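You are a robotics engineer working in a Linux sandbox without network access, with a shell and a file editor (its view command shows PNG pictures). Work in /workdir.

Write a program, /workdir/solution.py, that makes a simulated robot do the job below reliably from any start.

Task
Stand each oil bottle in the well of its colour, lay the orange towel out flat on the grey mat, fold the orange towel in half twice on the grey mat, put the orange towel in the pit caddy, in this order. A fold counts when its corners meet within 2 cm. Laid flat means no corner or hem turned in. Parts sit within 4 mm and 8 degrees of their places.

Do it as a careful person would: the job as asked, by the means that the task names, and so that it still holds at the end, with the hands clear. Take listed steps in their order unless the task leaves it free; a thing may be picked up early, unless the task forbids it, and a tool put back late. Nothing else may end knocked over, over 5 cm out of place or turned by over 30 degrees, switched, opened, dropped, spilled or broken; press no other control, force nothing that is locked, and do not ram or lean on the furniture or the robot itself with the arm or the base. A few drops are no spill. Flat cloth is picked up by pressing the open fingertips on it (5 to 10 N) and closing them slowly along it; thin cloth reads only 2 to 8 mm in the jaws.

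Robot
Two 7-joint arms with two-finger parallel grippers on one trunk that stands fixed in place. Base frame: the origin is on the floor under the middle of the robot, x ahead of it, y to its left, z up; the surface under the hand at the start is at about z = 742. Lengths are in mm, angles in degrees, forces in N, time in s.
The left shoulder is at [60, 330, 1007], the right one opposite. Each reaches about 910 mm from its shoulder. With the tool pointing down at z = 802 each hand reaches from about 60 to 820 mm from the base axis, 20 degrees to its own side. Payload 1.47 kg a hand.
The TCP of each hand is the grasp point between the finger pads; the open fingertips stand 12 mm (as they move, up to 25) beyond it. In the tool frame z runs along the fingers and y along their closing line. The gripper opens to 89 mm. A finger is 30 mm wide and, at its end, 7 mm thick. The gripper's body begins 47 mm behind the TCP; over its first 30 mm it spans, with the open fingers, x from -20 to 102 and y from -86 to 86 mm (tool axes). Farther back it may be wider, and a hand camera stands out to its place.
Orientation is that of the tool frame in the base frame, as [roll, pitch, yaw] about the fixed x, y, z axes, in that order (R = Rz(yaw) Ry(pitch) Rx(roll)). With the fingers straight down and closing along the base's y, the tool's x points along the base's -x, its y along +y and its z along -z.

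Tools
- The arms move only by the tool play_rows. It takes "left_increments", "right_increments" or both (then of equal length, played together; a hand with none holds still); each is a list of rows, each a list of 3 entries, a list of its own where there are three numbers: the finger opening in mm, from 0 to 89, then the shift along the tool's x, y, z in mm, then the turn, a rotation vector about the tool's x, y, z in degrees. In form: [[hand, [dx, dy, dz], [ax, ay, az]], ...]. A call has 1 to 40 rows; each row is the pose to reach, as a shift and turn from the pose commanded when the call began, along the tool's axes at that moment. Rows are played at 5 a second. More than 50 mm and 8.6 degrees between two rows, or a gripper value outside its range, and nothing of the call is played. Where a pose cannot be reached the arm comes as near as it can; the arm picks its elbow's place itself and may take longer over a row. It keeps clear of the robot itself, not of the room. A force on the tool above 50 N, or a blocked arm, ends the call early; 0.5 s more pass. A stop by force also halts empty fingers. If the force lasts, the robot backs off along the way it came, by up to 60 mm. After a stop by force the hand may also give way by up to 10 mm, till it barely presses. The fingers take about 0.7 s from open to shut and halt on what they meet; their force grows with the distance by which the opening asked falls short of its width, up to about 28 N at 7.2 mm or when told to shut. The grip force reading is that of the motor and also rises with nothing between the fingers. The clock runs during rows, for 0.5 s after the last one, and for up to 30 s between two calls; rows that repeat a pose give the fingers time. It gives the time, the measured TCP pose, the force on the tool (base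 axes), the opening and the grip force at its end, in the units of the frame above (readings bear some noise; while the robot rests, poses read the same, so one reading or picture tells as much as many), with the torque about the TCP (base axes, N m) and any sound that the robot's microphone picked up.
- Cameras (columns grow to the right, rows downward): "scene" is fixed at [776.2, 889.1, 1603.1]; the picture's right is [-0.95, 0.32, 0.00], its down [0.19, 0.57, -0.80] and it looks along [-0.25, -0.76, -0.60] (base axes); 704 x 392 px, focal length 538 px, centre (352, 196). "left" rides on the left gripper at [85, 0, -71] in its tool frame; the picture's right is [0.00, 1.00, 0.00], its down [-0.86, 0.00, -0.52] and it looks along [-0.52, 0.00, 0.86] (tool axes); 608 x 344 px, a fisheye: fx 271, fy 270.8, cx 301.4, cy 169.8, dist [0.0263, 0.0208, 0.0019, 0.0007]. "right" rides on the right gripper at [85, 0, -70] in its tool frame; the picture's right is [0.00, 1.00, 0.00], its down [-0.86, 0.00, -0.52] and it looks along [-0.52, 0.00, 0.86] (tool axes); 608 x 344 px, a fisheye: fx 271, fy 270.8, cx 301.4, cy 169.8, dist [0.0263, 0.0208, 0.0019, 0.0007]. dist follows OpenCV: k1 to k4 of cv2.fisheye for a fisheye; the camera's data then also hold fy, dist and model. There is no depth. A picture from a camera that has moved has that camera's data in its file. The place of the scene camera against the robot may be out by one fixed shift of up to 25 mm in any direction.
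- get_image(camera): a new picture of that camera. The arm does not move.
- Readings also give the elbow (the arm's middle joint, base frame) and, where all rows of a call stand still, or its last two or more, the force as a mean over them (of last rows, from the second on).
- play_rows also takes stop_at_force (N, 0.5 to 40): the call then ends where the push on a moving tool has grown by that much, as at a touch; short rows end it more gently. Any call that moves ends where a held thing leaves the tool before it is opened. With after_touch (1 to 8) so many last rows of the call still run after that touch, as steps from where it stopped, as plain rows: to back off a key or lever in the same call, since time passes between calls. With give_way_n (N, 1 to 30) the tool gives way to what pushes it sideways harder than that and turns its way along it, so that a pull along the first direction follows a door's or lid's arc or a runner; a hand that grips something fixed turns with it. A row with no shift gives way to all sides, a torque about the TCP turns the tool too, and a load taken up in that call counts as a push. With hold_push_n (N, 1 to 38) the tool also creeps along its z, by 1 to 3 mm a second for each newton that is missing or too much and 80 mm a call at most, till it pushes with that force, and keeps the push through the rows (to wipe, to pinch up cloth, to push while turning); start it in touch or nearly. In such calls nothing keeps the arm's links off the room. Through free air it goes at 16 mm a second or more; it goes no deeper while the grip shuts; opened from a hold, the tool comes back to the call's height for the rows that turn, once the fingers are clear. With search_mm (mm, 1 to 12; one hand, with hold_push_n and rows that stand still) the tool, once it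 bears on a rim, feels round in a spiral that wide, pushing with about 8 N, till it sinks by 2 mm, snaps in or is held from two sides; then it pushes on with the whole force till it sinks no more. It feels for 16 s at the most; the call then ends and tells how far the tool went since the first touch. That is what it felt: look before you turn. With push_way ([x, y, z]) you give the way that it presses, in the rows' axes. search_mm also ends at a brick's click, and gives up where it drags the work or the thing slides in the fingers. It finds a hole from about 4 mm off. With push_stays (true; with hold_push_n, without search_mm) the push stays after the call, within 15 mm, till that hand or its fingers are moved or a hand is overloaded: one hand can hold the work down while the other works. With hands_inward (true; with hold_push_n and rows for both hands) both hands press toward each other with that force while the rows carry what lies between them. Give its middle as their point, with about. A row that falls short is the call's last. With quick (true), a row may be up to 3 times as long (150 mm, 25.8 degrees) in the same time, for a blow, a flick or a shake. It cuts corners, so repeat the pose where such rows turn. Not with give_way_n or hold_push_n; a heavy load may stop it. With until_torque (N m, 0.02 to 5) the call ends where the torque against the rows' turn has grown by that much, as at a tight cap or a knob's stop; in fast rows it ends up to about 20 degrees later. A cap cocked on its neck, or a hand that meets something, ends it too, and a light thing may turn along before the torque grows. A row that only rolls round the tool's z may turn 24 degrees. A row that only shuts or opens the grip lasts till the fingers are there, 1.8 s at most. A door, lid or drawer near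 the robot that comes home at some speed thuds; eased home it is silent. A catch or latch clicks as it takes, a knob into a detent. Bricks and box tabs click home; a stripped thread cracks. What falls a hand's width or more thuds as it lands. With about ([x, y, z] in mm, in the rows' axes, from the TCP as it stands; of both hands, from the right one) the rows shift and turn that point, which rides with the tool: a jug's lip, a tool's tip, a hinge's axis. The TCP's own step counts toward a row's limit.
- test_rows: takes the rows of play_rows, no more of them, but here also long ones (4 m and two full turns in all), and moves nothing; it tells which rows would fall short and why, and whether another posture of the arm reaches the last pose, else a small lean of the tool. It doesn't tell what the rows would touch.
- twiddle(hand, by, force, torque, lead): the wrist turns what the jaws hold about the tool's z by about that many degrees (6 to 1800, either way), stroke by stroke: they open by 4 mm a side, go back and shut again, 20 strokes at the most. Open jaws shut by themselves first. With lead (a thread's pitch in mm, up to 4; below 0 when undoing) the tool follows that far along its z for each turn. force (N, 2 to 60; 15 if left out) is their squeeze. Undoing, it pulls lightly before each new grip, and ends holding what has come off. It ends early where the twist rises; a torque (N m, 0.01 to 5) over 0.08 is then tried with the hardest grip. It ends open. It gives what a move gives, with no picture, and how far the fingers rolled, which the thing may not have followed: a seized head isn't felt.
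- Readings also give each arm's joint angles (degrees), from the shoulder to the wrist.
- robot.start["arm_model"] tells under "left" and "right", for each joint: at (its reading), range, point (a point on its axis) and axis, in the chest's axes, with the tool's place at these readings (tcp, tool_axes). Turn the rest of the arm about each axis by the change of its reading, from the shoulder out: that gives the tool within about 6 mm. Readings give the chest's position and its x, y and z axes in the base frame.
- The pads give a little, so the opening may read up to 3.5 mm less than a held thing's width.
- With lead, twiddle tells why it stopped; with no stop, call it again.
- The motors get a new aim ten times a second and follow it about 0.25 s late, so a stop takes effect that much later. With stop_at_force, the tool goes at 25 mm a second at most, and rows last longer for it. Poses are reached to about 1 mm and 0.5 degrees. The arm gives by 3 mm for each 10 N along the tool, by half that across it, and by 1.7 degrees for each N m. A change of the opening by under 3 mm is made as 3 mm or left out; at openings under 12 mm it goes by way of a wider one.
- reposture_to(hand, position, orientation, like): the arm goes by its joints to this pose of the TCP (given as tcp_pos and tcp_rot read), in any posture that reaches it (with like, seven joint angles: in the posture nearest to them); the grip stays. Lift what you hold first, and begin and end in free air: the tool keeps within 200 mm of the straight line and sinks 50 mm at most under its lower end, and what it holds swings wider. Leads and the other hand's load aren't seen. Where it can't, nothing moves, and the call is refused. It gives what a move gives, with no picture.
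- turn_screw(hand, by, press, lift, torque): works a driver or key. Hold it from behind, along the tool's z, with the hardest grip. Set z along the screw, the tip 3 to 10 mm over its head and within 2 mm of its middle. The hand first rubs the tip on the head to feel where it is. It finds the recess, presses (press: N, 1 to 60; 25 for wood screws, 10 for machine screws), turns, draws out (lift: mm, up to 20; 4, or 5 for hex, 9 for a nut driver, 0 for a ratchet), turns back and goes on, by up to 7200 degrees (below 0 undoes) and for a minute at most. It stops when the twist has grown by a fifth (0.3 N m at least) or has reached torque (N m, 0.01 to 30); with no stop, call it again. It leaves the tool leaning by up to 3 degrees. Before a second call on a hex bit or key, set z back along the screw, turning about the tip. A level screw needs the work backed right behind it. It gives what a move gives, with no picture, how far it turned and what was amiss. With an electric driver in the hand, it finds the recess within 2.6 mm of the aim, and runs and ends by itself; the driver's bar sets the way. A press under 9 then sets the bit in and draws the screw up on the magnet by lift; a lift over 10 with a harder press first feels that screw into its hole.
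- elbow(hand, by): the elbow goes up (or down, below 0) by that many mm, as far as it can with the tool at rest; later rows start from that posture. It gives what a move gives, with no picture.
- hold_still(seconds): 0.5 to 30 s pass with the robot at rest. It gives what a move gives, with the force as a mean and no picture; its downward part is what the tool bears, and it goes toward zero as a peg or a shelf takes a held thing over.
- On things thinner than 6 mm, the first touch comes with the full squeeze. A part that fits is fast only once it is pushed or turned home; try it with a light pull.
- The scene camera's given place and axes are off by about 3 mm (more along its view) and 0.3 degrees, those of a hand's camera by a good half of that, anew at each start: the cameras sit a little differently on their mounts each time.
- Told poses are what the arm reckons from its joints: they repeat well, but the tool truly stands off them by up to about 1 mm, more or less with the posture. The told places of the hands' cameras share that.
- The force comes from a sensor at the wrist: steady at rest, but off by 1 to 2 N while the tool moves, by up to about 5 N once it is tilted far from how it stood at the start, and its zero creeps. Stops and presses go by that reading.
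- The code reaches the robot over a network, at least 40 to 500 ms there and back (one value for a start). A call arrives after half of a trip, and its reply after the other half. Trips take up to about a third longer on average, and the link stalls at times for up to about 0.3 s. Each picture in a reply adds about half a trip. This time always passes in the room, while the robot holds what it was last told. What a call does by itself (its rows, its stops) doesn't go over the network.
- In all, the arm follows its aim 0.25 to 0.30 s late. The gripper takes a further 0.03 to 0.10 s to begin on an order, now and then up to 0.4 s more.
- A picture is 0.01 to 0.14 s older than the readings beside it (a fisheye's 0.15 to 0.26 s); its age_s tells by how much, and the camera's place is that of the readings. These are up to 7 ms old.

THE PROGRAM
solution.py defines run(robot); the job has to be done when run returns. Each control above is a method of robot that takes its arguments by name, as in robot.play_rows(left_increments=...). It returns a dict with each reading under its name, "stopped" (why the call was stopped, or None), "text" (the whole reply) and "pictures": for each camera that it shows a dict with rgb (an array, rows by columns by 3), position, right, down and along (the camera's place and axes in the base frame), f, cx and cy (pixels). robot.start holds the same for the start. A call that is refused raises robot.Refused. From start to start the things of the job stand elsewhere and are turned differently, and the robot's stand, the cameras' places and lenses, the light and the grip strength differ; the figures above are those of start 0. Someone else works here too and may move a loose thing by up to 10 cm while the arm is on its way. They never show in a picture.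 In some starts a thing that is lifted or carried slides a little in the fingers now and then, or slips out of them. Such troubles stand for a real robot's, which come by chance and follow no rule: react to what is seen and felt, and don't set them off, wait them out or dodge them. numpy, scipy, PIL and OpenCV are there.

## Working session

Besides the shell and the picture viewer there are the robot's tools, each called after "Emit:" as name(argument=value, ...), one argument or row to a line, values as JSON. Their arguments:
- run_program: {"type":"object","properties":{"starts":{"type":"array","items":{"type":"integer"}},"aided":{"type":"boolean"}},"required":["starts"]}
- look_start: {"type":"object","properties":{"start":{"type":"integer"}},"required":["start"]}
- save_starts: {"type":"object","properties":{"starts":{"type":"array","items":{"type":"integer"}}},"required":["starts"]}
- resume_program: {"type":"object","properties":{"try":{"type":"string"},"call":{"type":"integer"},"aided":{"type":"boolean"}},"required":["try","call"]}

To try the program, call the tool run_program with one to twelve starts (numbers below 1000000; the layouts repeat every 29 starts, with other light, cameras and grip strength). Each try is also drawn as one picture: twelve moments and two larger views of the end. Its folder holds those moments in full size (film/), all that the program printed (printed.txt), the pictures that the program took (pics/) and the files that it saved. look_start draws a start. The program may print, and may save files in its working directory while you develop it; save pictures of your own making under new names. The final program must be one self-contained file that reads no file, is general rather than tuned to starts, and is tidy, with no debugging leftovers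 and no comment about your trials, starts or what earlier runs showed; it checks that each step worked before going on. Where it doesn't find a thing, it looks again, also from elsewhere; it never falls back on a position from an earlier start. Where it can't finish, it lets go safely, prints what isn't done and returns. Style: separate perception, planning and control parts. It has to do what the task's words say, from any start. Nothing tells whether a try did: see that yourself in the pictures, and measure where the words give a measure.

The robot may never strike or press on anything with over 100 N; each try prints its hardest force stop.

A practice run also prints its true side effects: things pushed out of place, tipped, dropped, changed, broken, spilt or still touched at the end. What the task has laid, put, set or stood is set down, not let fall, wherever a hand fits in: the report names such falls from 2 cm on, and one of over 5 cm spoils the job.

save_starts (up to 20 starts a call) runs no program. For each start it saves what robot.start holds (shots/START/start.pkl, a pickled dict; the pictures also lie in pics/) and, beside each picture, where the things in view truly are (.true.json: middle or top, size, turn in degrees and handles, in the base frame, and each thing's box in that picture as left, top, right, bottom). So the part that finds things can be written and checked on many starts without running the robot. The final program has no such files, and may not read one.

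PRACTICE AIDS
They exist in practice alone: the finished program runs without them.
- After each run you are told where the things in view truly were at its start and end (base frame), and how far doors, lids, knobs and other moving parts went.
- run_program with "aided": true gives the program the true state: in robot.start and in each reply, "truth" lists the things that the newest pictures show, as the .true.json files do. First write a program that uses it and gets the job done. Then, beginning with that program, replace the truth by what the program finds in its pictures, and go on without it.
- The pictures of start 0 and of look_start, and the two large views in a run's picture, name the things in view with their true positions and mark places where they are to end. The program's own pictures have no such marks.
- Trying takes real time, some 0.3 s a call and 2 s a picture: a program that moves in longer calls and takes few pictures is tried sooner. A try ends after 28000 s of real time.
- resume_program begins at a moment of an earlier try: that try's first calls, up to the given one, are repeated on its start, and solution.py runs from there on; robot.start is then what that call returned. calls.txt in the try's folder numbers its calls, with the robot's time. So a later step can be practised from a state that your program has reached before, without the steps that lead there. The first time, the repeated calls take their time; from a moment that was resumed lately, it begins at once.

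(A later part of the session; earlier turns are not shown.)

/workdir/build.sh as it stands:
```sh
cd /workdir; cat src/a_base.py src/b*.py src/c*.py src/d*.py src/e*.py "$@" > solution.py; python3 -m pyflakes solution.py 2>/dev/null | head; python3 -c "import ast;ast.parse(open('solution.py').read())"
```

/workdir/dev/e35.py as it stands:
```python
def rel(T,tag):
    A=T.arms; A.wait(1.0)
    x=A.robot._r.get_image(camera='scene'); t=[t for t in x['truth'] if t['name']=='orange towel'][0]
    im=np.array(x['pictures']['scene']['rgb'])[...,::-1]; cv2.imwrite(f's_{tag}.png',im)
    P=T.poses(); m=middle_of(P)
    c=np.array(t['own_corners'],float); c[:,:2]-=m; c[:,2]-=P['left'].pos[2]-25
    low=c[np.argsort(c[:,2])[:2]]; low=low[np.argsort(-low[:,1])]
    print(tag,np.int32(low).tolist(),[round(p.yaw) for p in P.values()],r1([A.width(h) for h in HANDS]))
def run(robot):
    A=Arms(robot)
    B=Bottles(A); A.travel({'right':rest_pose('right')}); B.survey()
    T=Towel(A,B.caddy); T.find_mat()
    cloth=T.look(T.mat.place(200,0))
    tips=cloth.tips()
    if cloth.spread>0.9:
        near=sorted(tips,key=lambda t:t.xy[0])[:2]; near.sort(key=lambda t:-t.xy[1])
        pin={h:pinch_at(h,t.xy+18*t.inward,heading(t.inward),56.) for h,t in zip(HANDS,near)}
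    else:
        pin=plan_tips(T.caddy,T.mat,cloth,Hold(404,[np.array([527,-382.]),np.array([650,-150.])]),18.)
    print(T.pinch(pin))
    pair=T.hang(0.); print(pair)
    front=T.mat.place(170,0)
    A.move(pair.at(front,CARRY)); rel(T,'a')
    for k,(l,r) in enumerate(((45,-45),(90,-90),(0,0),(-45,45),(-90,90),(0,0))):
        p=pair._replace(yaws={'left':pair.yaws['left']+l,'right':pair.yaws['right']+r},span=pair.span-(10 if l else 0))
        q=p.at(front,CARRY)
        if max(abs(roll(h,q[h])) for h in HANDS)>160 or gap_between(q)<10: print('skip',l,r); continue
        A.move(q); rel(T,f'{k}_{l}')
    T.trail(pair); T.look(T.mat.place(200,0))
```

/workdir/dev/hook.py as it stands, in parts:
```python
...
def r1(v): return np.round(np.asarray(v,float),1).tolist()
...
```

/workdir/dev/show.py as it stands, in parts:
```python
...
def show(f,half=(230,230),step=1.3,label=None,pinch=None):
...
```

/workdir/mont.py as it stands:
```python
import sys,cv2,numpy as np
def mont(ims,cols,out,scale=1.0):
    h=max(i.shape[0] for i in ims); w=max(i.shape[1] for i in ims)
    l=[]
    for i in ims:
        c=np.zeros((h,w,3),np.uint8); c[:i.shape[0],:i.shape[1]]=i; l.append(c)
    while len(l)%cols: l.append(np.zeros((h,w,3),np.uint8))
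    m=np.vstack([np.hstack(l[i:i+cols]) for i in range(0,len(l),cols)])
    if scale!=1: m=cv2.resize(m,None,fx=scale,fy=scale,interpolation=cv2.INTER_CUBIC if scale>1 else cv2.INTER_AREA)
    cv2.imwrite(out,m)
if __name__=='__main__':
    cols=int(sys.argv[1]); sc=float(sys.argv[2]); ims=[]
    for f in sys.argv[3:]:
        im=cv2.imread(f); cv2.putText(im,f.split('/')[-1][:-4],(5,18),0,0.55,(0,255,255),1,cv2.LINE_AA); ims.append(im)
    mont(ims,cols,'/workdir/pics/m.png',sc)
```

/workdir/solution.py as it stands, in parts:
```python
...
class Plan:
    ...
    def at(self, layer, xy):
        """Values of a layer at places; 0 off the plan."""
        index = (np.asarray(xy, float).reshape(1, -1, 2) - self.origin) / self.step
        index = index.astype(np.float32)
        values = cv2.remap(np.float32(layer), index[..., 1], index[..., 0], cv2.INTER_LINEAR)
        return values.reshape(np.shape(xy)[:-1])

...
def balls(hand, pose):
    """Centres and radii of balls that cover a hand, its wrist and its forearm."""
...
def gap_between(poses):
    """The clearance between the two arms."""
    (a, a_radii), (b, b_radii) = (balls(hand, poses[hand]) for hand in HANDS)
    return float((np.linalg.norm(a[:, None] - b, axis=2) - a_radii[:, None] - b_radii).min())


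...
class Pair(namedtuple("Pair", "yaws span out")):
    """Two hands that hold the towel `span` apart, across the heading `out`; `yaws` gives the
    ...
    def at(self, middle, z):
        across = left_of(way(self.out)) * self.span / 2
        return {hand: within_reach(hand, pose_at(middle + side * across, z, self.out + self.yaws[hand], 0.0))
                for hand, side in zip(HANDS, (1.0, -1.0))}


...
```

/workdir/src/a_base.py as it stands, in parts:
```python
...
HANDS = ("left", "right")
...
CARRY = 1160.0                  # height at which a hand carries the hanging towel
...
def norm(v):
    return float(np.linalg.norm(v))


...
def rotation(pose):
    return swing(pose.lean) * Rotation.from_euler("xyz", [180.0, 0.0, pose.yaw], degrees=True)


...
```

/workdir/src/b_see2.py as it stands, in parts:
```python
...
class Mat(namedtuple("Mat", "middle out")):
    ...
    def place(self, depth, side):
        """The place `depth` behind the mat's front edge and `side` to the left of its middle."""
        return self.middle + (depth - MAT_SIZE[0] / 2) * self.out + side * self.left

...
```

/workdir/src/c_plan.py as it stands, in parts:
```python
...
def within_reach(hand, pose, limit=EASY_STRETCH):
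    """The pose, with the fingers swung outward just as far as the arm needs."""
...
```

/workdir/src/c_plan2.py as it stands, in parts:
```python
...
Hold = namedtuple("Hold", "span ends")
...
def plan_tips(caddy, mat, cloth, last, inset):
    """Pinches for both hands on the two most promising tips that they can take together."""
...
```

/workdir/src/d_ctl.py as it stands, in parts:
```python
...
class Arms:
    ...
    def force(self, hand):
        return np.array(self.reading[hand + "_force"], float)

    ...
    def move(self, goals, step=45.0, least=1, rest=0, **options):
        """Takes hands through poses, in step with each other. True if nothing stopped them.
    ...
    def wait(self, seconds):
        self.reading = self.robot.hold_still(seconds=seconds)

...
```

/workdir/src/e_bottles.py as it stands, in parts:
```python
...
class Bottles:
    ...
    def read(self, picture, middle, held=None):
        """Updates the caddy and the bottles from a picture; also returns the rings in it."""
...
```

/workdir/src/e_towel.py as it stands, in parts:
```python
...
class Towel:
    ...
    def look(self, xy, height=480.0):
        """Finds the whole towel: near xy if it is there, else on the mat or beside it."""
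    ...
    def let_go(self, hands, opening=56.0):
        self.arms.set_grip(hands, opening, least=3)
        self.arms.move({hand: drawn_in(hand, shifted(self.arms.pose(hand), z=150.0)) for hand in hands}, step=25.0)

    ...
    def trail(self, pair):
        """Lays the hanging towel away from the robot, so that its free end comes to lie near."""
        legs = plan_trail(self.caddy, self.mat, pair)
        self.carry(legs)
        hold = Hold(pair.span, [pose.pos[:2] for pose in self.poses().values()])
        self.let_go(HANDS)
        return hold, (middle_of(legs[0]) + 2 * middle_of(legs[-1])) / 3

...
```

Emit:
resume_program(
  try="033_start12",
  call=50,
  aided=true,
)

```text
start 12: the program ran to its end; ended at 217 s after 52 calls; force stops 0; side effects: none; picture: runs/035_start12/film.png
truly, at the start (base frame, mm): pit caddy middle [643.0, -43.0, 761.0], turned -139.0 degrees; green capped oil middle [567.0, -40.0, 793.0], turned -139.0 degrees; yellow capped oil middle [651.0, 34.0, 792.0], turned -139.0 degrees; red capped oil middle [621.0, -59.0, 793.0], turned -139.0 degrees; blue capped oil middle [609.0, -3.0, 792.0], turned -139.0 degrees; purple capped oil middle [663.0, -22.0, 793.0], turned -139.0 degrees; orange towel middle [338.0, 22.0, 760.0], its own corners [[349.0, 4.0, 743.0], [429.0, 90.0, 749.0], [346.0, 116.0, 756.0], [374.0, -113.0, 744.0]], 28% lying open; grey mat top [515.0, -305.0, 741.0], turned 90.0 degrees; pit caddy top [656.0, -58.0, 745.0], turned 41.0 degrees
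truly, at the end (base frame, mm): pit caddy middle [643.0, -43.0, 761.0], turned -139.0 degrees; green capped oil middle [567.0, -40.0, 793.0], turned -139.0 degrees; yellow capped oil middle [651.0, 34.0, 792.0], turned -139.0 degrees; red capped oil middle [621.0, -59.0, 793.0], turned -139.0 degrees; blue capped oil middle [609.0, -3.0, 792.0], turned -139.0 degrees; purple capped oil middle [663.0, -22.0, 793.0], turned -139.0 degrees; orange towel middle [485.0, -326.0, 746.0], its own corners [[574.0, -444.0, 766.0], [578.0, -201.0, 750.0], [299.0, -206.0, 744.0], [312.0, -462.0, 745.0]], 87% lying open; grey mat top [515.0, -305.0, 741.0], turned 90.0 degrees; pit caddy top [656.0, -58.0, 745.0], turned 41.0 degrees; brown spares carton back bottom flap middle [545.0, 445.0, 751.0], turned to 0.0 degrees (shut 90.0, open 0.0); brown spares carton right bottom flap middle [549.0, 415.0, 744.0], turned to -0.0 degrees (shut 90.0, open 0.0); brown spares carton front bottom flap middle [545.0, 585.0, 742.0], turned to 0.0 degrees (shut 90.0, open 0.0); brown spares carton left bottom flap middle [549.0, 615.0, 748.0], turned to 0.0 degrees (shut 90.0, open 0.0); brown spares carton back wall middle [632.0, 445.0, 751.0], turned to 178.0 degrees (shut 90.0, open 0.0); brown spares carton right wall middle [632.0, 415.0, 744.0], turned to 2.0 degrees (shut 90.0, open 0.0)
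truly, parts that move: brown spares carton back bottom flap turns from 90 (shut) to 0 (open) degrees: 0 at the start, 0 to 0 on the way, 0 at the end; brown spares carton right bottom flap turns from 90 (shut) to 0 (open) degrees: -0 at the start, -0 to -0 on the way, -0 at the end; brown spares carton front bottom flap turns from 90 (shut) to 0 (open) degrees: 0 at the start, 0 to 0 on the way, 0 at the end; brown spares carton left bottom flap turns from 90 (shut) to 0 (open) degrees: 0 at the start, 0 to 0 on the way, 0 at the end; brown spares carton back wall turns from 90 (shut) to 0 (open) degrees: 178 at the start, 178 to 178 on the way, 178 at the end; brown spares carton right wall turns from 90 (shut) to 0 (open) degrees: 2 at the start, 2 to 2 on the way, 2 at the end
True
Pair(yaws={'left': -41.886877509118875, 'right': 40.28255870296766}, span=208.20021613821632, out=0.0)
a [[57, 103, -339], [35, -148, -319]] [-42, 41] [4.1, 5.2]
0_45 [[4, 88, -345], [33, -164, -322]] [3, -5] [4.1, 5.2]
1_90 [[-23, 76, -346], [30, -171, -326]] [47, -48] [4.4, 7.8]
2_0 [[11, 125, -342], [-3, -130, -338]] [-41, 39] [4.1, 4.8]
3_-45 [[2, 128, -339], [-18, -121, -337]] [-87, 85] [4.1, 4.4]
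4_-90 [[-5, 121, -336], [-41, -123, -332]] [-132, 130] [4.1, 4.8]
5_0 [[-23, 120, -342], [-8, -129, -338]] [-42, 41] [4.1, 4.4]
```

```bash
cd /workdir; python3 - <<'E'
s=open('dev/e35.py').read()
s=s.replace("pin=plan_tips(T.caddy,T.mat,cloth,Hold(404,[np.array([527,-382.]),np.array([650,-150.])]),18.)","pin=plan_tips(T.caddy,T.mat,cloth,Hold(404,[np.array([487,-463.]),np.array([664,-142.])]),18.)")
s=s.replace("((45,-45),(90,-90),(0,0),(-45,45),(-90,90),(0,0))","((-45,45),(-90,90),(-90,135),(0,0),(0,-45),(0,-90),(0,0))")
open('dev/e35.py','w').write(s)
E
sh build.sh dev/e35.py dev/hook.py
```

```text
(no output)
```

Emit:
resume_program(
  try="033_start7",
  call=57,
  aided=true,
)

```text
start 7: the program ran to its end; ended at 221 s after 51 calls; force stops 0; side effects: none; picture: runs/036_start7/film.png
truly, at the start (base frame, mm): pit caddy middle [524.0, 37.0, 761.0], turned -166.0 degrees; green capped oil middle [457.0, 74.0, 792.0], turned -166.0 degrees; yellow capped oil middle [566.0, 101.0, 792.0], turned -166.0 degrees; red capped oil middle [496.0, 32.0, 793.0], turned -166.0 degrees; blue capped oil middle [512.0, 87.0, 792.0], turned -166.0 degrees; purple capped oil middle [551.0, 46.0, 793.0], turned -166.0 degrees; orange towel middle [243.0, 109.0, 760.0], its own corners [[240.0, 72.0, 743.0], [345.0, 126.0, 749.0], [304.0, 156.0, 759.0], [268.0, 2.0, 743.0]], 28% lying open; grey mat top [465.0, -255.0, 741.0], turned 90.0 degrees; pit caddy top [529.0, 17.0, 745.0], turned 14.0 degrees; red tape gun middle [624.0, 302.0, 769.0], turned 10.0 degrees; brown spares carton right bottom flap middle [499.0, 465.0, 744.0], turned to -0.0 degrees (shut 90.0, open 0.0); brown spares carton back bottom flap middle [495.0, 495.0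, 751.0], turned to 0.0 degrees (shut 90.0, open 0.0)
truly, at the end (base frame, mm): pit caddy middle [524.0, 37.0, 761.0], turned -166.0 degrees; green capped oil middle [457.0, 74.0, 792.0], turned -166.0 degrees; yellow capped oil middle [566.0, 101.0, 792.0], turned -166.0 degrees; red capped oil middle [496.0, 32.0, 793.0], turned -166.0 degrees; blue capped oil middle [512.0, 87.0, 792.0], turned -166.0 degrees; purple capped oil middle [551.0, 46.0, 793.0], turned -166.0 degrees; orange towel middle [462.0, -285.0, 750.0], its own corners [[384.0, -400.0, 745.0], [280.0, -175.0, 744.0], [531.0, -156.0, 756.0], [534.0, -368.0, 814.0]], 70% lying open; grey mat top [465.0, -255.0, 741.0], turned 90.0 degrees; pit caddy top [529.0, 17.0, 745.0], turned 14.0 degrees; brown spares carton back bottom flap middle [495.0, 495.0, 751.0], turned to 0.0 degrees (shut 90.0, open 0.0); brown spares carton right bottom flap middle [499.0, 465.0, 744.0], turned to -0.0 degrees (shut 90.0, open 0.0); brown spares carton back wall middle [582.0, 495.0, 751.0], turned to 178.0 degrees (shut 90.0, open 0.0); brown spares carton right wall middle [582.0, 465.0, 744.0], turned to 2.0 degrees (shut 90.0, open 0.0); brown spares carton front bottom flap middle [495.0, 635.0, 742.0], turned to 0.0 degrees (shut 90.0, open 0.0); brown spares carton left bottom flap middle [499.0, 665.0, 748.0], turned to 0.0 degrees (shut 90.0, open 0.0)
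truly, parts that move: brown spares carton right bottom flap turns from 90 (shut) to 0 (open) degrees: -0 at the start, -0 to -0 on the way, -0 at the end; brown spares carton back bottom flap turns from 90 (shut) to 0 (open) degrees: 0 at the start, 0 to 0 on the way, 0 at the end; brown spares carton back wall turns from 90 (shut) to 0 (open) degrees: 178 at the start, 178 to 178 on the way, 178 at the end; brown spares carton right wall turns from 90 (shut) to 0 (open) degrees: 2 at the start, 2 to 2 on the way, 2 at the end; brown spares carton front bottom flap turns from 90 (shut) to 0 (open) degrees: 0 at the start, 0 to 0 on the way, 0 at the end; brown spares carton left bottom flap turns from 90 (shut) to 0 (open) degrees: 0 at the start, 0 to 0 on the way, 0 at the end
True
Pair(yaws={'left': -46.11700211837382, 'right': -113.81647851468033}, span=205.80021865877598, out=0.0)
a [[7, 99, -329], [85, 13, -286]] [-46, -114] [6.3, 3.3]
0_-45 [[14, 93, -329], [23, 21, -293]] [-91, -69] [6.3, 3.3]
1_-90 [[11, 91, -321], [0, 28, -279]] [-136, -24] [6.3, 3.3]
2_-90 [[-8, 62, -320], [-11, 17, -258]] [-136, 21] [6.7, 3.7]
3_0 [[22, 101, -331], [118, -70, -292]] [-46, -114] [5.9, 3.3]
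4_0 [[28, 97, -331], [124, -105, -296]] [-46, -159] [5.9, 3.3]
skip 0 -90
6_0 [[27, 103, -331], [109, -95, -298]] [-46, -114] [5.9, 3.3]
```

```bash
cd /workdir; python3 - <<'E'
import cv2,glob,sys
sys.path.insert(0,'dev')
from mont import mont
ims=[]
for r in ('036_start7','035_start12'):
    fs=[f'runs/{r}/s_a.png']+sorted(glob.glob(f'runs/{r}/s_[0-9]*.png'))
    for f in fs[:7]:
        im=cv2.imread(f); im=cv2.resize(im[0:260,300:560],None,fx=1.1,fy=1.1); cv2.putText(im,f.split('/')[-1],(3,14),0,0.5,(0,255,255),1); ims.append(im)
mont(ims,7,'pics/m.png',1)
E
python3 - <<'E'
import sys,glob,cv2,numpy as np
sys.path.insert(0,'/workdir/dev')
from show import *
a=cv2.imread('/workdir/pics/m.png')
b=np.hstack([show(sorted(glob.glob(f'/workdir/runs/{r}/v_*'))[-1]) for r in ('036_start7','035_start12')])
b=np.pad(b,((0,0),(0,a.shape[1]-b.shape[1]),(0,0)))
cv2.imwrite('/workdir/pics/m.png',np.vstack([a,b]))
E
```

```text
(no output)
```

View /workdir/pics/m.png

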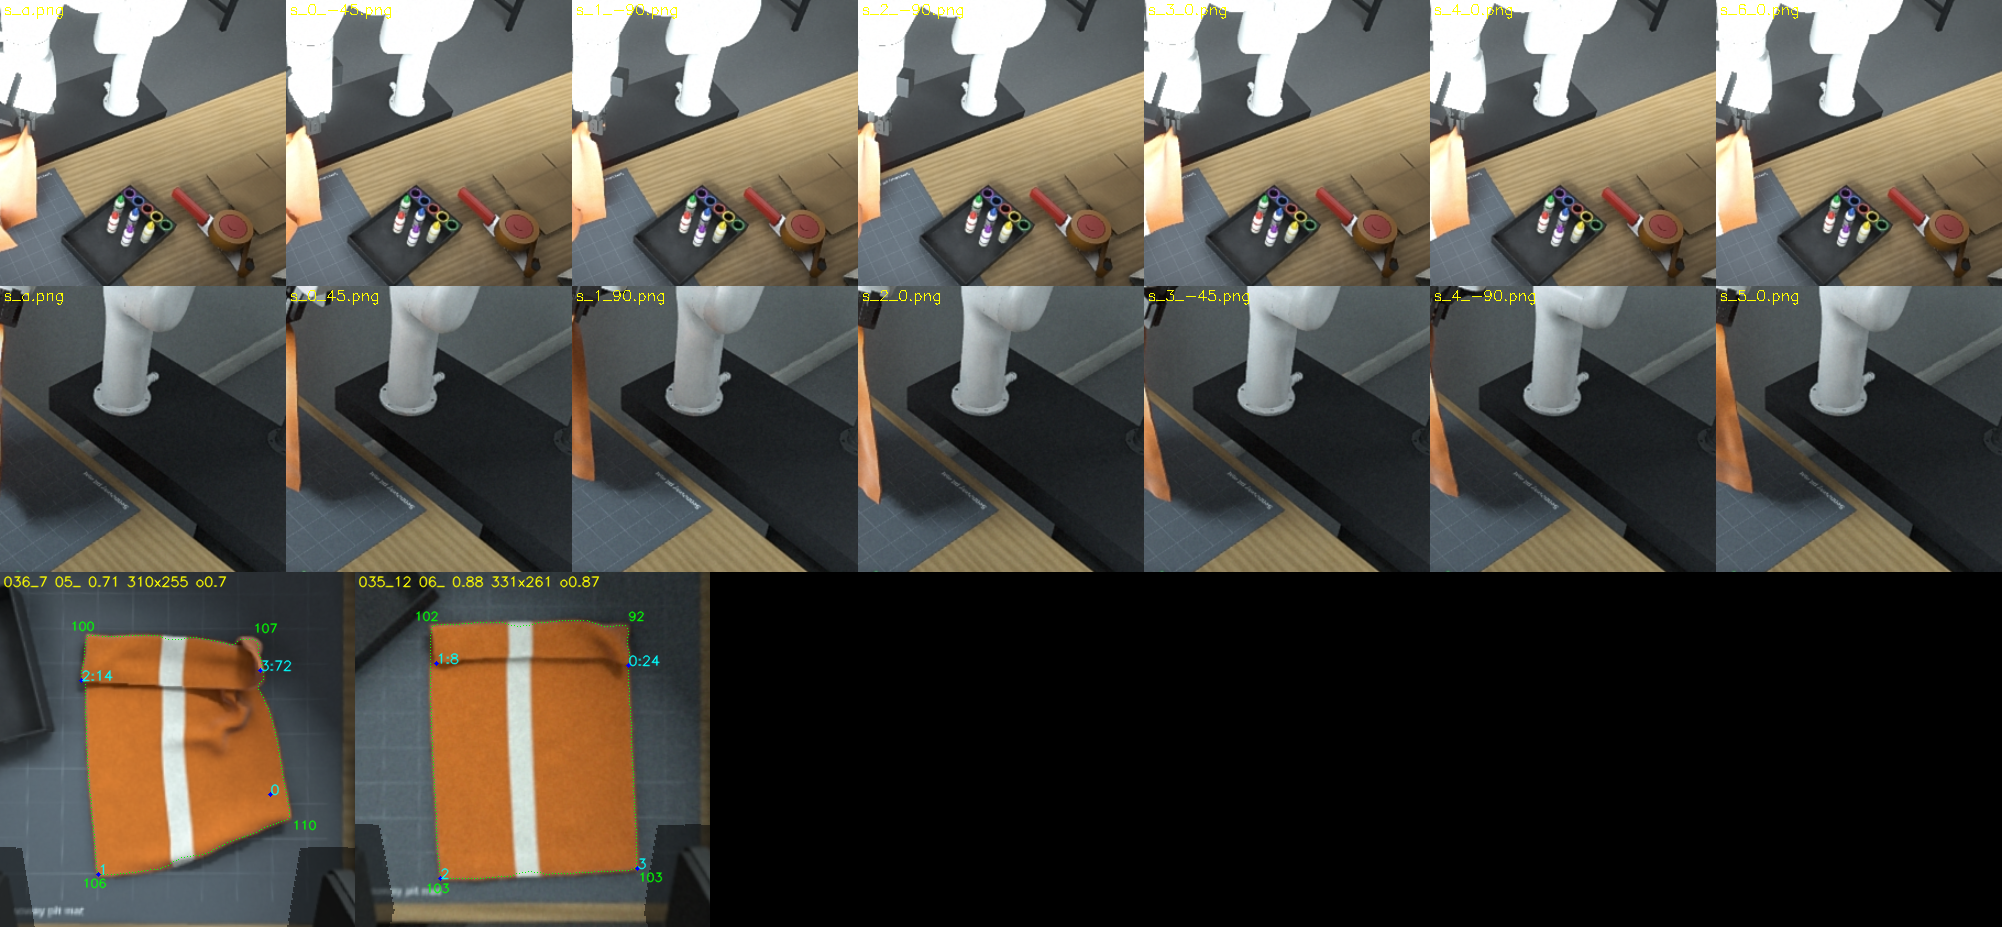

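```bash
cd /workdir; grep -A14 "stop_at_force': 2.0" runs/035_start12/log.txt | grep play | cut -c1-260; cd /tmp; python3 - <<'E'
import sys; sys.path.insert(0,'/workdir')
from solution import *
p=Pair({'left':-87,'right':85},198,0).at(np.array([438,-305.]),1160)
print(p,gap_between(p)); print(balls('left',p['left'])[0].round())
E
```

```text
   . 164.9 play l39 [381.7, -200.3, 1160.7] F[-0.8, -2.7, -0.2] w4.1/28.9 q[32, 30, 47, 54, -24, 91, 28] e[192, 202, 1240] r39 [380.8, -410.4, 1160.8] F[-0.6, 3.0, -0.2] w5.2/18.5 q[-7, -26, -5, 110, -2, 96, -52] e[-19, -325, 1294] {'stop_at_force': 2.0} stopp
   . 166.1 play l2 [439.5, -200.5, 1160.3] F[-0.8, -0.4, -0.1] w4.1/27.3 q[29, 32, 45, 54, -26, 84, 23] e[204, 207, 1236] r2 [440.8, -409.6, 1160.4] F[-1.2, 1.5, 0.4] w5.2/18.9 q[-6, -14, -5, 100, -1, 94, -51] e[37, -331, 1304]   
   . 170.4 play l7 [440.0, -207.9, 1160.2] F[-0.9, -4.7, -0.2] w4.1/27.5 q[31, 29, 38, 58, -20, 79, 67] e[194, 209, 1243] r7 [441.7, -401.6, 1159.8] F[-0.8, 5.6, -0.3] w5.2/19.9 q[-10, -15, 0, 100, 0, 94, -6] e[36, -325, 1304]   
   . 174.7 play l7 [436.3, -212.5, 1161.5] F[-0.6, -16.7, 0.4] w4.4/27.9 q[35, 26, 32, 60, -16, 76, 110] e[183, 210, 1249] r7 [441.1, -396.4, 1160.4] F[-1.3, 17.5, 0.2] w7.0/25.2 q[-15, -15, 4, 100, 2, 95, 37] e[37, -321, 1304]   
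   . 180.1 play l13 [443.5, -196.4, 1159.8] F[-1.1, -7.4, -0.2] w4.1/27.9 q[29, 32, 44, 54, -25, 84, 24] e[204, 207, 1237] r13 [441.1, -415.4, 1160.2] F[-0.3, 8.0, 0.2] w4.8/17.9 q[-6, -14, -5, 100, -2, 94, -49] e[36, -333, 1304]   
   . 184.4 play l7 [442.6, -202.4, 1160.2] F[-1.1, 0.4, 0.3] w4.1/27.7 q[26, 32, 50, 58, -29, 81, -20] e[207, 215, 1239] r7 [441.0, -408.0, 1160.2] F[-0.5, 0.1, -0.1] w4.4/17.1 q[0, -15, -9, 100, -3, 94, -94] e[34, -338, 1304]   
   . 188.7 play l7 [441.4, -205.8, 1159.2] F[-1.4, -0.6, 0.0] w4.1/27.5 q[21, 34, 59, 58, -34, 81, -63] e[218, 220, 1235] r7 [440.6, -403.6, 1160.3] F[-0.4, 1.7, -0.3] w4.8/17.4 q[6, -16, -14, 101, -4, 94, -138] e[32, -345, 1303]   
   . 194.1 play l13 [441.3, -200.9, 1160.6] F[-0.9, 0.5, -0.1] w4.1/28.0 q[30, 32, 44, 54, -25, 83, 23] e[202, 205, 1237] r13 [440.4, -409.2, 1159.4] F[-0.6, -0.1, -0.2] w4.4/17.6 q[-4, -15, -6, 101, -2, 94, -51] e[35, -333, 1304]   
{'left': Pose(pos=array([ 438., -206., 1160.]), yaw=-87.0, lean=array([ 10.37383169, -14.70998355]), grip=0.0), 'right': Pose(pos=array([ 438., -404., 1160.]), yaw=85.0, lean=array([0., 0.]), grip=0.0)} 8.822317838721418
[[ 441. -207. 1156.]
 [ 437. -207. 1155.]
 [ 441. -198. 1188.]
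 [ 425. -200. 1185.]
 [ 487. -185. 1233.]
 [ 365. -194. 1213.]
 [ 425. -188. 1228.]
 [ 426. -231. 1240.]
 [ 428. -267. 1250.]
 [ 414. -172. 1288.]
 [ 404. -158. 1341.]
 [ 394. -144. 1395.]
 [ 350.  -82. 1422.]
 [ 308.  -21. 1447.]
 [ 264.   40. 1474.]
 [ 221.  102. 1500.]]
```

```bash
cd /workdir; python3 - <<'E'
s=open('dev/e35.py').read()
i=s.index("    for k,(l,r) in")
s=s[:i]+'''    A.wait(15.); rel(T,'wait')
    A.move(pair._replace(span=pair.span+16).at(front,CARRY),step=2.); print(r1(A.force('left')),end=' '); A.move(pair.at(front,CARRY)); rel(T,'tense')
    A.move(pair._replace(span=pair.span-60).at(front,CARRY)); A.move(pair.at(front,CARRY),step=15.); rel(T,'slack')
    # brush the lower end over the mat
    for d,z in ((60,CARRY),(60,CARRY-90),(260,CARRY-110),(60,CARRY-110),(60,CARRY)): A.move(pair.at(T.mat.place(d,0),z),step=25.)
    rel(T,'brush')
    for d,z in ((260,CARRY),(260,CARRY-70),(30,CARRY-160),(30,CARRY)): A.move(pair.at(T.mat.place(d,0),z),step=25.)
    rel(T,'brush in')
    T.trail(pair); T.look(T.mat.place(200,0))
'''
open('dev/e36.py','w').write(s)
E
sh build.sh dev/e36.py dev/hook.py
```

```text
(no output)
```

Emit:
resume_program(
  try="033_start7",
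  call=57,
  aided=true,
)

```text
start 7: the program ran to its end; ended at 246 s after 56 calls; force stops 0; side effects: none; picture: runs/037_start7/film.png
truly, at the start (base frame, mm): pit caddy middle [524.0, 37.0, 761.0], turned -166.0 degrees; green capped oil middle [457.0, 74.0, 792.0], turned -166.0 degrees; yellow capped oil middle [566.0, 101.0, 792.0], turned -166.0 degrees; red capped oil middle [496.0, 32.0, 793.0], turned -166.0 degrees; blue capped oil middle [512.0, 87.0, 792.0], turned -166.0 degrees; purple capped oil middle [551.0, 46.0, 793.0], turned -166.0 degrees; orange towel middle [243.0, 109.0, 760.0], its own corners [[240.0, 72.0, 743.0], [345.0, 126.0, 749.0], [304.0, 156.0, 759.0], [268.0, 2.0, 743.0]], 28% lying open; grey mat top [465.0, -255.0, 741.0], turned 90.0 degrees; pit caddy top [529.0, 17.0, 745.0], turned 14.0 degrees; red tape gun middle [624.0, 302.0, 769.0], turned 10.0 degrees; brown spares carton right bottom flap middle [499.0, 465.0, 744.0], turned to -0.0 degrees (shut 90.0, open 0.0); brown spares carton back bottom flap middle [495.0, 495.0, 751.0], turned to 0.0 degrees (shut 90.0, open 0.0)
truly, at the end (base frame, mm): pit caddy middle [524.0, 37.0, 761.0], turned -166.0 degrees; green capped oil middle [457.0, 74.0, 792.0], turned -166.0 degrees; yellow capped oil middle [566.0, 101.0, 792.0], turned -166.0 degrees; red capped oil middle [496.0, 32.0, 793.0], turned -166.0 degrees; blue capped oil middle [512.0, 87.0, 792.0], turned -166.0 degrees; purple capped oil middle [551.0, 46.0, 793.0], turned -166.0 degrees; orange towel middle [484.0, -275.0, 749.0], its own corners [[394.0, -392.0, 744.0], [313.0, -159.0, 748.0], [517.0, -160.0, 770.0], [524.0, -400.0, 750.0]], 69% lying open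; grey mat top [465.0, -255.0, 741.0], turned 90.0 degrees; pit caddy top [529.0, 17.0, 745.0], turned 14.0 degrees; brown spares carton back bottom flap middle [495.0, 495.0, 751.0], turned to 0.0 degrees (shut 90.0, open 0.0); brown spares carton right bottom flap middle [499.0, 465.0, 744.0], turned to -0.0 degrees (shut 90.0, open 0.0); brown spares carton back wall middle [582.0, 495.0, 751.0], turned to 178.0 degrees (shut 90.0, open 0.0); brown spares carton right wall middle [582.0, 465.0, 744.0], turned to 2.0 degrees (shut 90.0, open 0.0); brown spares carton front bottom flap middle [495.0, 635.0, 742.0], turned to 0.0 degrees (shut 90.0, open 0.0); brown spares carton left bottom flap middle [499.0, 665.0, 748.0], turned to 0.0 degrees (shut 90.0, open 0.0); red tape gun middle [624.0, 302.0, 769.0], turned 10.0 degrees
truly, parts that move: brown spares carton right bottom flap turns from 90 (shut) to 0 (open) degrees: -0 at the start, -0 to -0 on the way, -0 at the end; brown spares carton back bottom flap turns from 90 (shut) to 0 (open) degrees: 0 at the start, 0 to 0 on the way, 0 at the end; brown spares carton back wall turns from 90 (shut) to 0 (open) degrees: 178 at the start, 178 to 178 on the way, 178 at the end; brown spares carton right wall turns from 90 (shut) to 0 (open) degrees: 2 at the start, 2 to 2 on the way, 2 at the end; brown spares carton front bottom flap turns from 90 (shut) to 0 (open) degrees: 0 at the start, 0 to 0 on the way, 0 at the end; brown spares carton left bottom flap turns from 90 (shut) to 0 (open) degrees: 0 at the start, 0 to 0 on the way, 0 at the end
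True
Pair(yaws={'left': -51.0838315243393, 'right': -118.28452965958455}, span=208.6046979336755, out=0.0)
a [[23, 121, -321], [92, -92, -297]] [-51, -118] [4.8, 3.3]
wait [[48, 121, -320], [113, -96, -292]] [-51, -118] [4.8, 3.3]
[0.3, -11.1, -0.4] tense [[49, 123, -321], [108, -102, -294]] [-51, -119] [4.8, 3.3]
slack [[45, 124, -319], [113, -93, -294]] [-51, -118] [4.8, 3.3]
brush [[16, 121, -323], [112, -84, -294]] [-51, -118] [4.8, 3.3]
brush in [[29, 120, -323], [127, -85, -289]] [-51, -118] [4.8, 3.3]
```

```bash
cd /workdir; python3 - <<'E'
s=open('dev/e35.py').read()
i=s.index("    for k,(l,r) in")
s=s[:i]+'''    def at(d,z,lx,ly=0.):
        P=pair.at(T.mat.place(d,0),z); o={}
        for h,sg in zip(HANDS,(1,-1)):
            p=P[h]._replace(lean=np.array([lx,sg*ly])); p=within_reach(h,p)
            o[h]=p._replace(pos=p.pos+[0,0,-25]-rotation(p).apply([0,0,25]))
        return o
    for lx,ly in ((-20,0),(-40,0),(0,0),(25,0),(0,-30),(-30,-30)):
        A.move(at(100,CARRY,lx,ly)); rel(T,f'{lx}_{ly}')
    A.move(at(20,CARRY,-35))
    for d,z,l in ((20,1135,-35),(170,1040,-30),(310,880,-15),(310,790,0)): A.move(at(d,z,l),step=20.)
    T.let_go(HANDS); T.look(T.mat.place(200,0))
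'''
open('dev/e36.py','w').write(s)
E
sh build.sh dev/e36.py dev/hook.py
```

```text
(no output)
```

Emit:
resume_program(
  try="033_start7",
  call=57,
  aided=true,
)

```text
start 7: the program ran to its end; ended at 217 s after 51 calls; force stops 0; side effects: none; picture: runs/038_start7/film.png
truly, at the start (base frame, mm): pit caddy middle [524.0, 37.0, 761.0], turned -166.0 degrees; green capped oil middle [457.0, 74.0, 792.0], turned -166.0 degrees; yellow capped oil middle [566.0, 101.0, 792.0], turned -166.0 degrees; red capped oil middle [496.0, 32.0, 793.0], turned -166.0 degrees; blue capped oil middle [512.0, 87.0, 792.0], turned -166.0 degrees; purple capped oil middle [551.0, 46.0, 793.0], turned -166.0 degrees; orange towel middle [243.0, 109.0, 760.0], its own corners [[240.0, 72.0, 743.0], [345.0, 126.0, 749.0], [304.0, 156.0, 759.0], [268.0, 2.0, 743.0]], 28% lying open; grey mat top [465.0, -255.0, 741.0], turned 90.0 degrees; pit caddy top [529.0, 17.0, 745.0], turned 14.0 degrees; red tape gun middle [624.0, 302.0, 769.0], turned 10.0 degrees; brown spares carton right bottom flap middle [499.0, 465.0, 744.0], turned to -0.0 degrees (shut 90.0, open 0.0); brown spares carton back bottom flap middle [495.0, 495.0, 751.0], turned to 0.0 degrees (shut 90.0, open 0.0)
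truly, at the end (base frame, mm): pit caddy middle [524.0, 37.0, 761.0], turned -166.0 degrees; green capped oil middle [457.0, 74.0, 792.0], turned -166.0 degrees; yellow capped oil middle [566.0, 101.0, 792.0], turned -166.0 degrees; red capped oil middle [496.0, 32.0, 793.0], turned -166.0 degrees; blue capped oil middle [512.0, 87.0, 792.0], turned -166.0 degrees; purple capped oil middle [551.0, 46.0, 793.0], turned -166.0 degrees; orange towel middle [478.0, -260.0, 748.0], its own corners [[408.0, -357.0, 744.0], [302.0, -147.0, 744.0], [520.0, -134.0, 774.0], [509.0, -378.0, 752.0]], 72% lying open; grey mat top [465.0, -255.0, 741.0], turned 90.0 degrees; pit caddy top [529.0, 17.0, 745.0], turned 14.0 degrees; brown spares carton back bottom flap middle [495.0, 495.0, 751.0], turned to 0.0 degrees (shut 90.0, open 0.0); brown spares carton right bottom flap middle [499.0, 465.0, 744.0], turned to -0.0 degrees (shut 90.0, open 0.0); brown spares carton back wall middle [582.0, 495.0, 751.0], turned to 178.0 degrees (shut 90.0, open 0.0); brown spares carton right wall middle [582.0, 465.0, 744.0], turned to 2.0 degrees (shut 90.0, open 0.0); brown spares carton front bottom flap middle [495.0, 635.0, 742.0], turned to 0.0 degrees (shut 90.0, open 0.0); brown spares carton left bottom flap middle [499.0, 665.0, 748.0], turned to 0.0 degrees (shut 90.0, open 0.0)
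truly, parts that move: brown spares carton right bottom flap turns from 90 (shut) to 0 (open) degrees: -0 at the start, -0 to -0 on the way, -0 at the end; brown spares carton back bottom flap turns from 90 (shut) to 0 (open) degrees: 0 at the start, 0 to 0 on the way, 0 at the end; brown spares carton back wall turns from 90 (shut) to 0 (open) degrees: 178 at the start, 178 to 178 on the way, 178 at the end; brown spares carton right wall turns from 90 (shut) to 0 (open) degrees: 2 at the start, 2 to 2 on the way, 2 at the end; brown spares carton front bottom flap turns from 90 (shut) to 0 (open) degrees: 0 at the start, 0 to 0 on the way, 0 at the end; brown spares carton left bottom flap turns from 90 (shut) to 0 (open) degrees: 0 at the start, 0 to 0 on the way, 0 at the end
True
Pair(yaws={'left': -45.05525636201287, 'right': -115.05490729465609}, span=208.70009583131488, out=0.0)
a [[6, 126, -319], [90, -95, -299]] [-45, -115] [4.4, 3.3]
-20_0 [[15, 116, -330], [99, -112, -298]] [-45, -115] [4.4, 3.3]
-40_0 [[-4, 118, -330], [86, -109, -308]] [-45, -115] [4.4, 3.3]
0_0 [[25, 113, -329], [125, -94, -286]] [-45, -115] [4.4, 3.3]
25_0 [[46, 116, -315], [134, -89, -273]] [-45, -115] [4.4, 3.3]
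0_-30 [[31, 115, -314], [-23, -128, -292]] [-45, -115] [4.4, 3.3]
-30_-30 [[-4, 104, -327], [-12, -139, -298]] [-45, -115] [4.4, 3.3]
```

```bash
cd /tmp; python3 - <<'E'
import pickle,re,glob,numpy as np
from scipy.spatial.transform import Rotation as R
d=pickle.load(open('/workdir/shots/0/start.pkl','rb')); M=d['arm_model']
def fk(h,q):
    m=M[h]; P=np.array(m['point'],float); A=np.array(m['axis'],float); T=np.array(m['tcp'],float); pts=np.vstack([P,T])
    for i in range(7):
        r=R.from_rotvec(A[i]*np.radians(q[i]-m['at'][i])); pts[i+1:]=pts[i]+r.apply(pts[i+1:]-pts[i]); A[i+1:]=r.apply(A[i+1:]) if i<6 else A[i+1:]
    return pts+[0,0,1007],A
rows=[]
for f in glob.glob('/workdir/runs/033_*/log.txt'):
    for h,q,e in re.findall(r' ([lr])\d+ \[.*? q(\[.*?\]) e(\[.*?\])',open(f).read()):
        h={'l':'left','r':'right'}[h]; p,A=fk(h,eval(q)); e=np.array(eval(e)); S=p[0]
        tcp=p[7]; ax=(tcp-p[6])/np.linalg.norm(tcp-p[6]); w=tcp-247*ax
        rows.append((np.linalg.norm((w-S)[:2]),w[2],e[0],*(e-S),*(w-S),*(p[4]-S)))
rows=np.array(rows)
for lo in range(100,460,40):
    print(lo,[int(rows[(rows[:,0]>=lo)&(rows[:,0]<lo+40)&(rows[:,1]>=z)&(rows[:,1]<z+100),2].min(initial=999)) for z in range(1000,1500,100)])
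e,w,W=rows[:,3:6],rows[:,6:9],rows[:,9:12]
print(np.linalg.norm(e,axis=1).mean(),np.linalg.norm(W-e,axis=1).mean(),np.linalg.norm(W-w,axis=1).mean())
side=np.cross(w[:,:2]/np.linalg.norm(w[:,:2],axis=1)[:,None],e[:,:2]); print(np.percentile(side,[1,10,50,90,99]))
E
```

```text
100 [999, 999, -212, 999, -164]
140 [999, 999, -206, -179, -158]
180 [-115, -154, -180, -165, -136]
220 [-102, -159, -169, -196, -127]
260 [-80, -120, -123, -144, -91]
300 [-17, -83, -29, -103, -59]
340 [53, -12, -23, -37, -26]
380 [-53, -80, -40, -10, -7]
420 [-18, -28, -90, -30, -30]
297.40179735584366 351.1492343705122 75.98117779846893
[-223.52382522 -115.52641912   -0.92279439   92.30814281  231.87896125]<stdin>:20: DeprecationWarning: Arrays of 2-dimensional vectors are deprecated. Use arrays of 3-dimensional vectors instead. (deprecated in NumPy 2.0)
```

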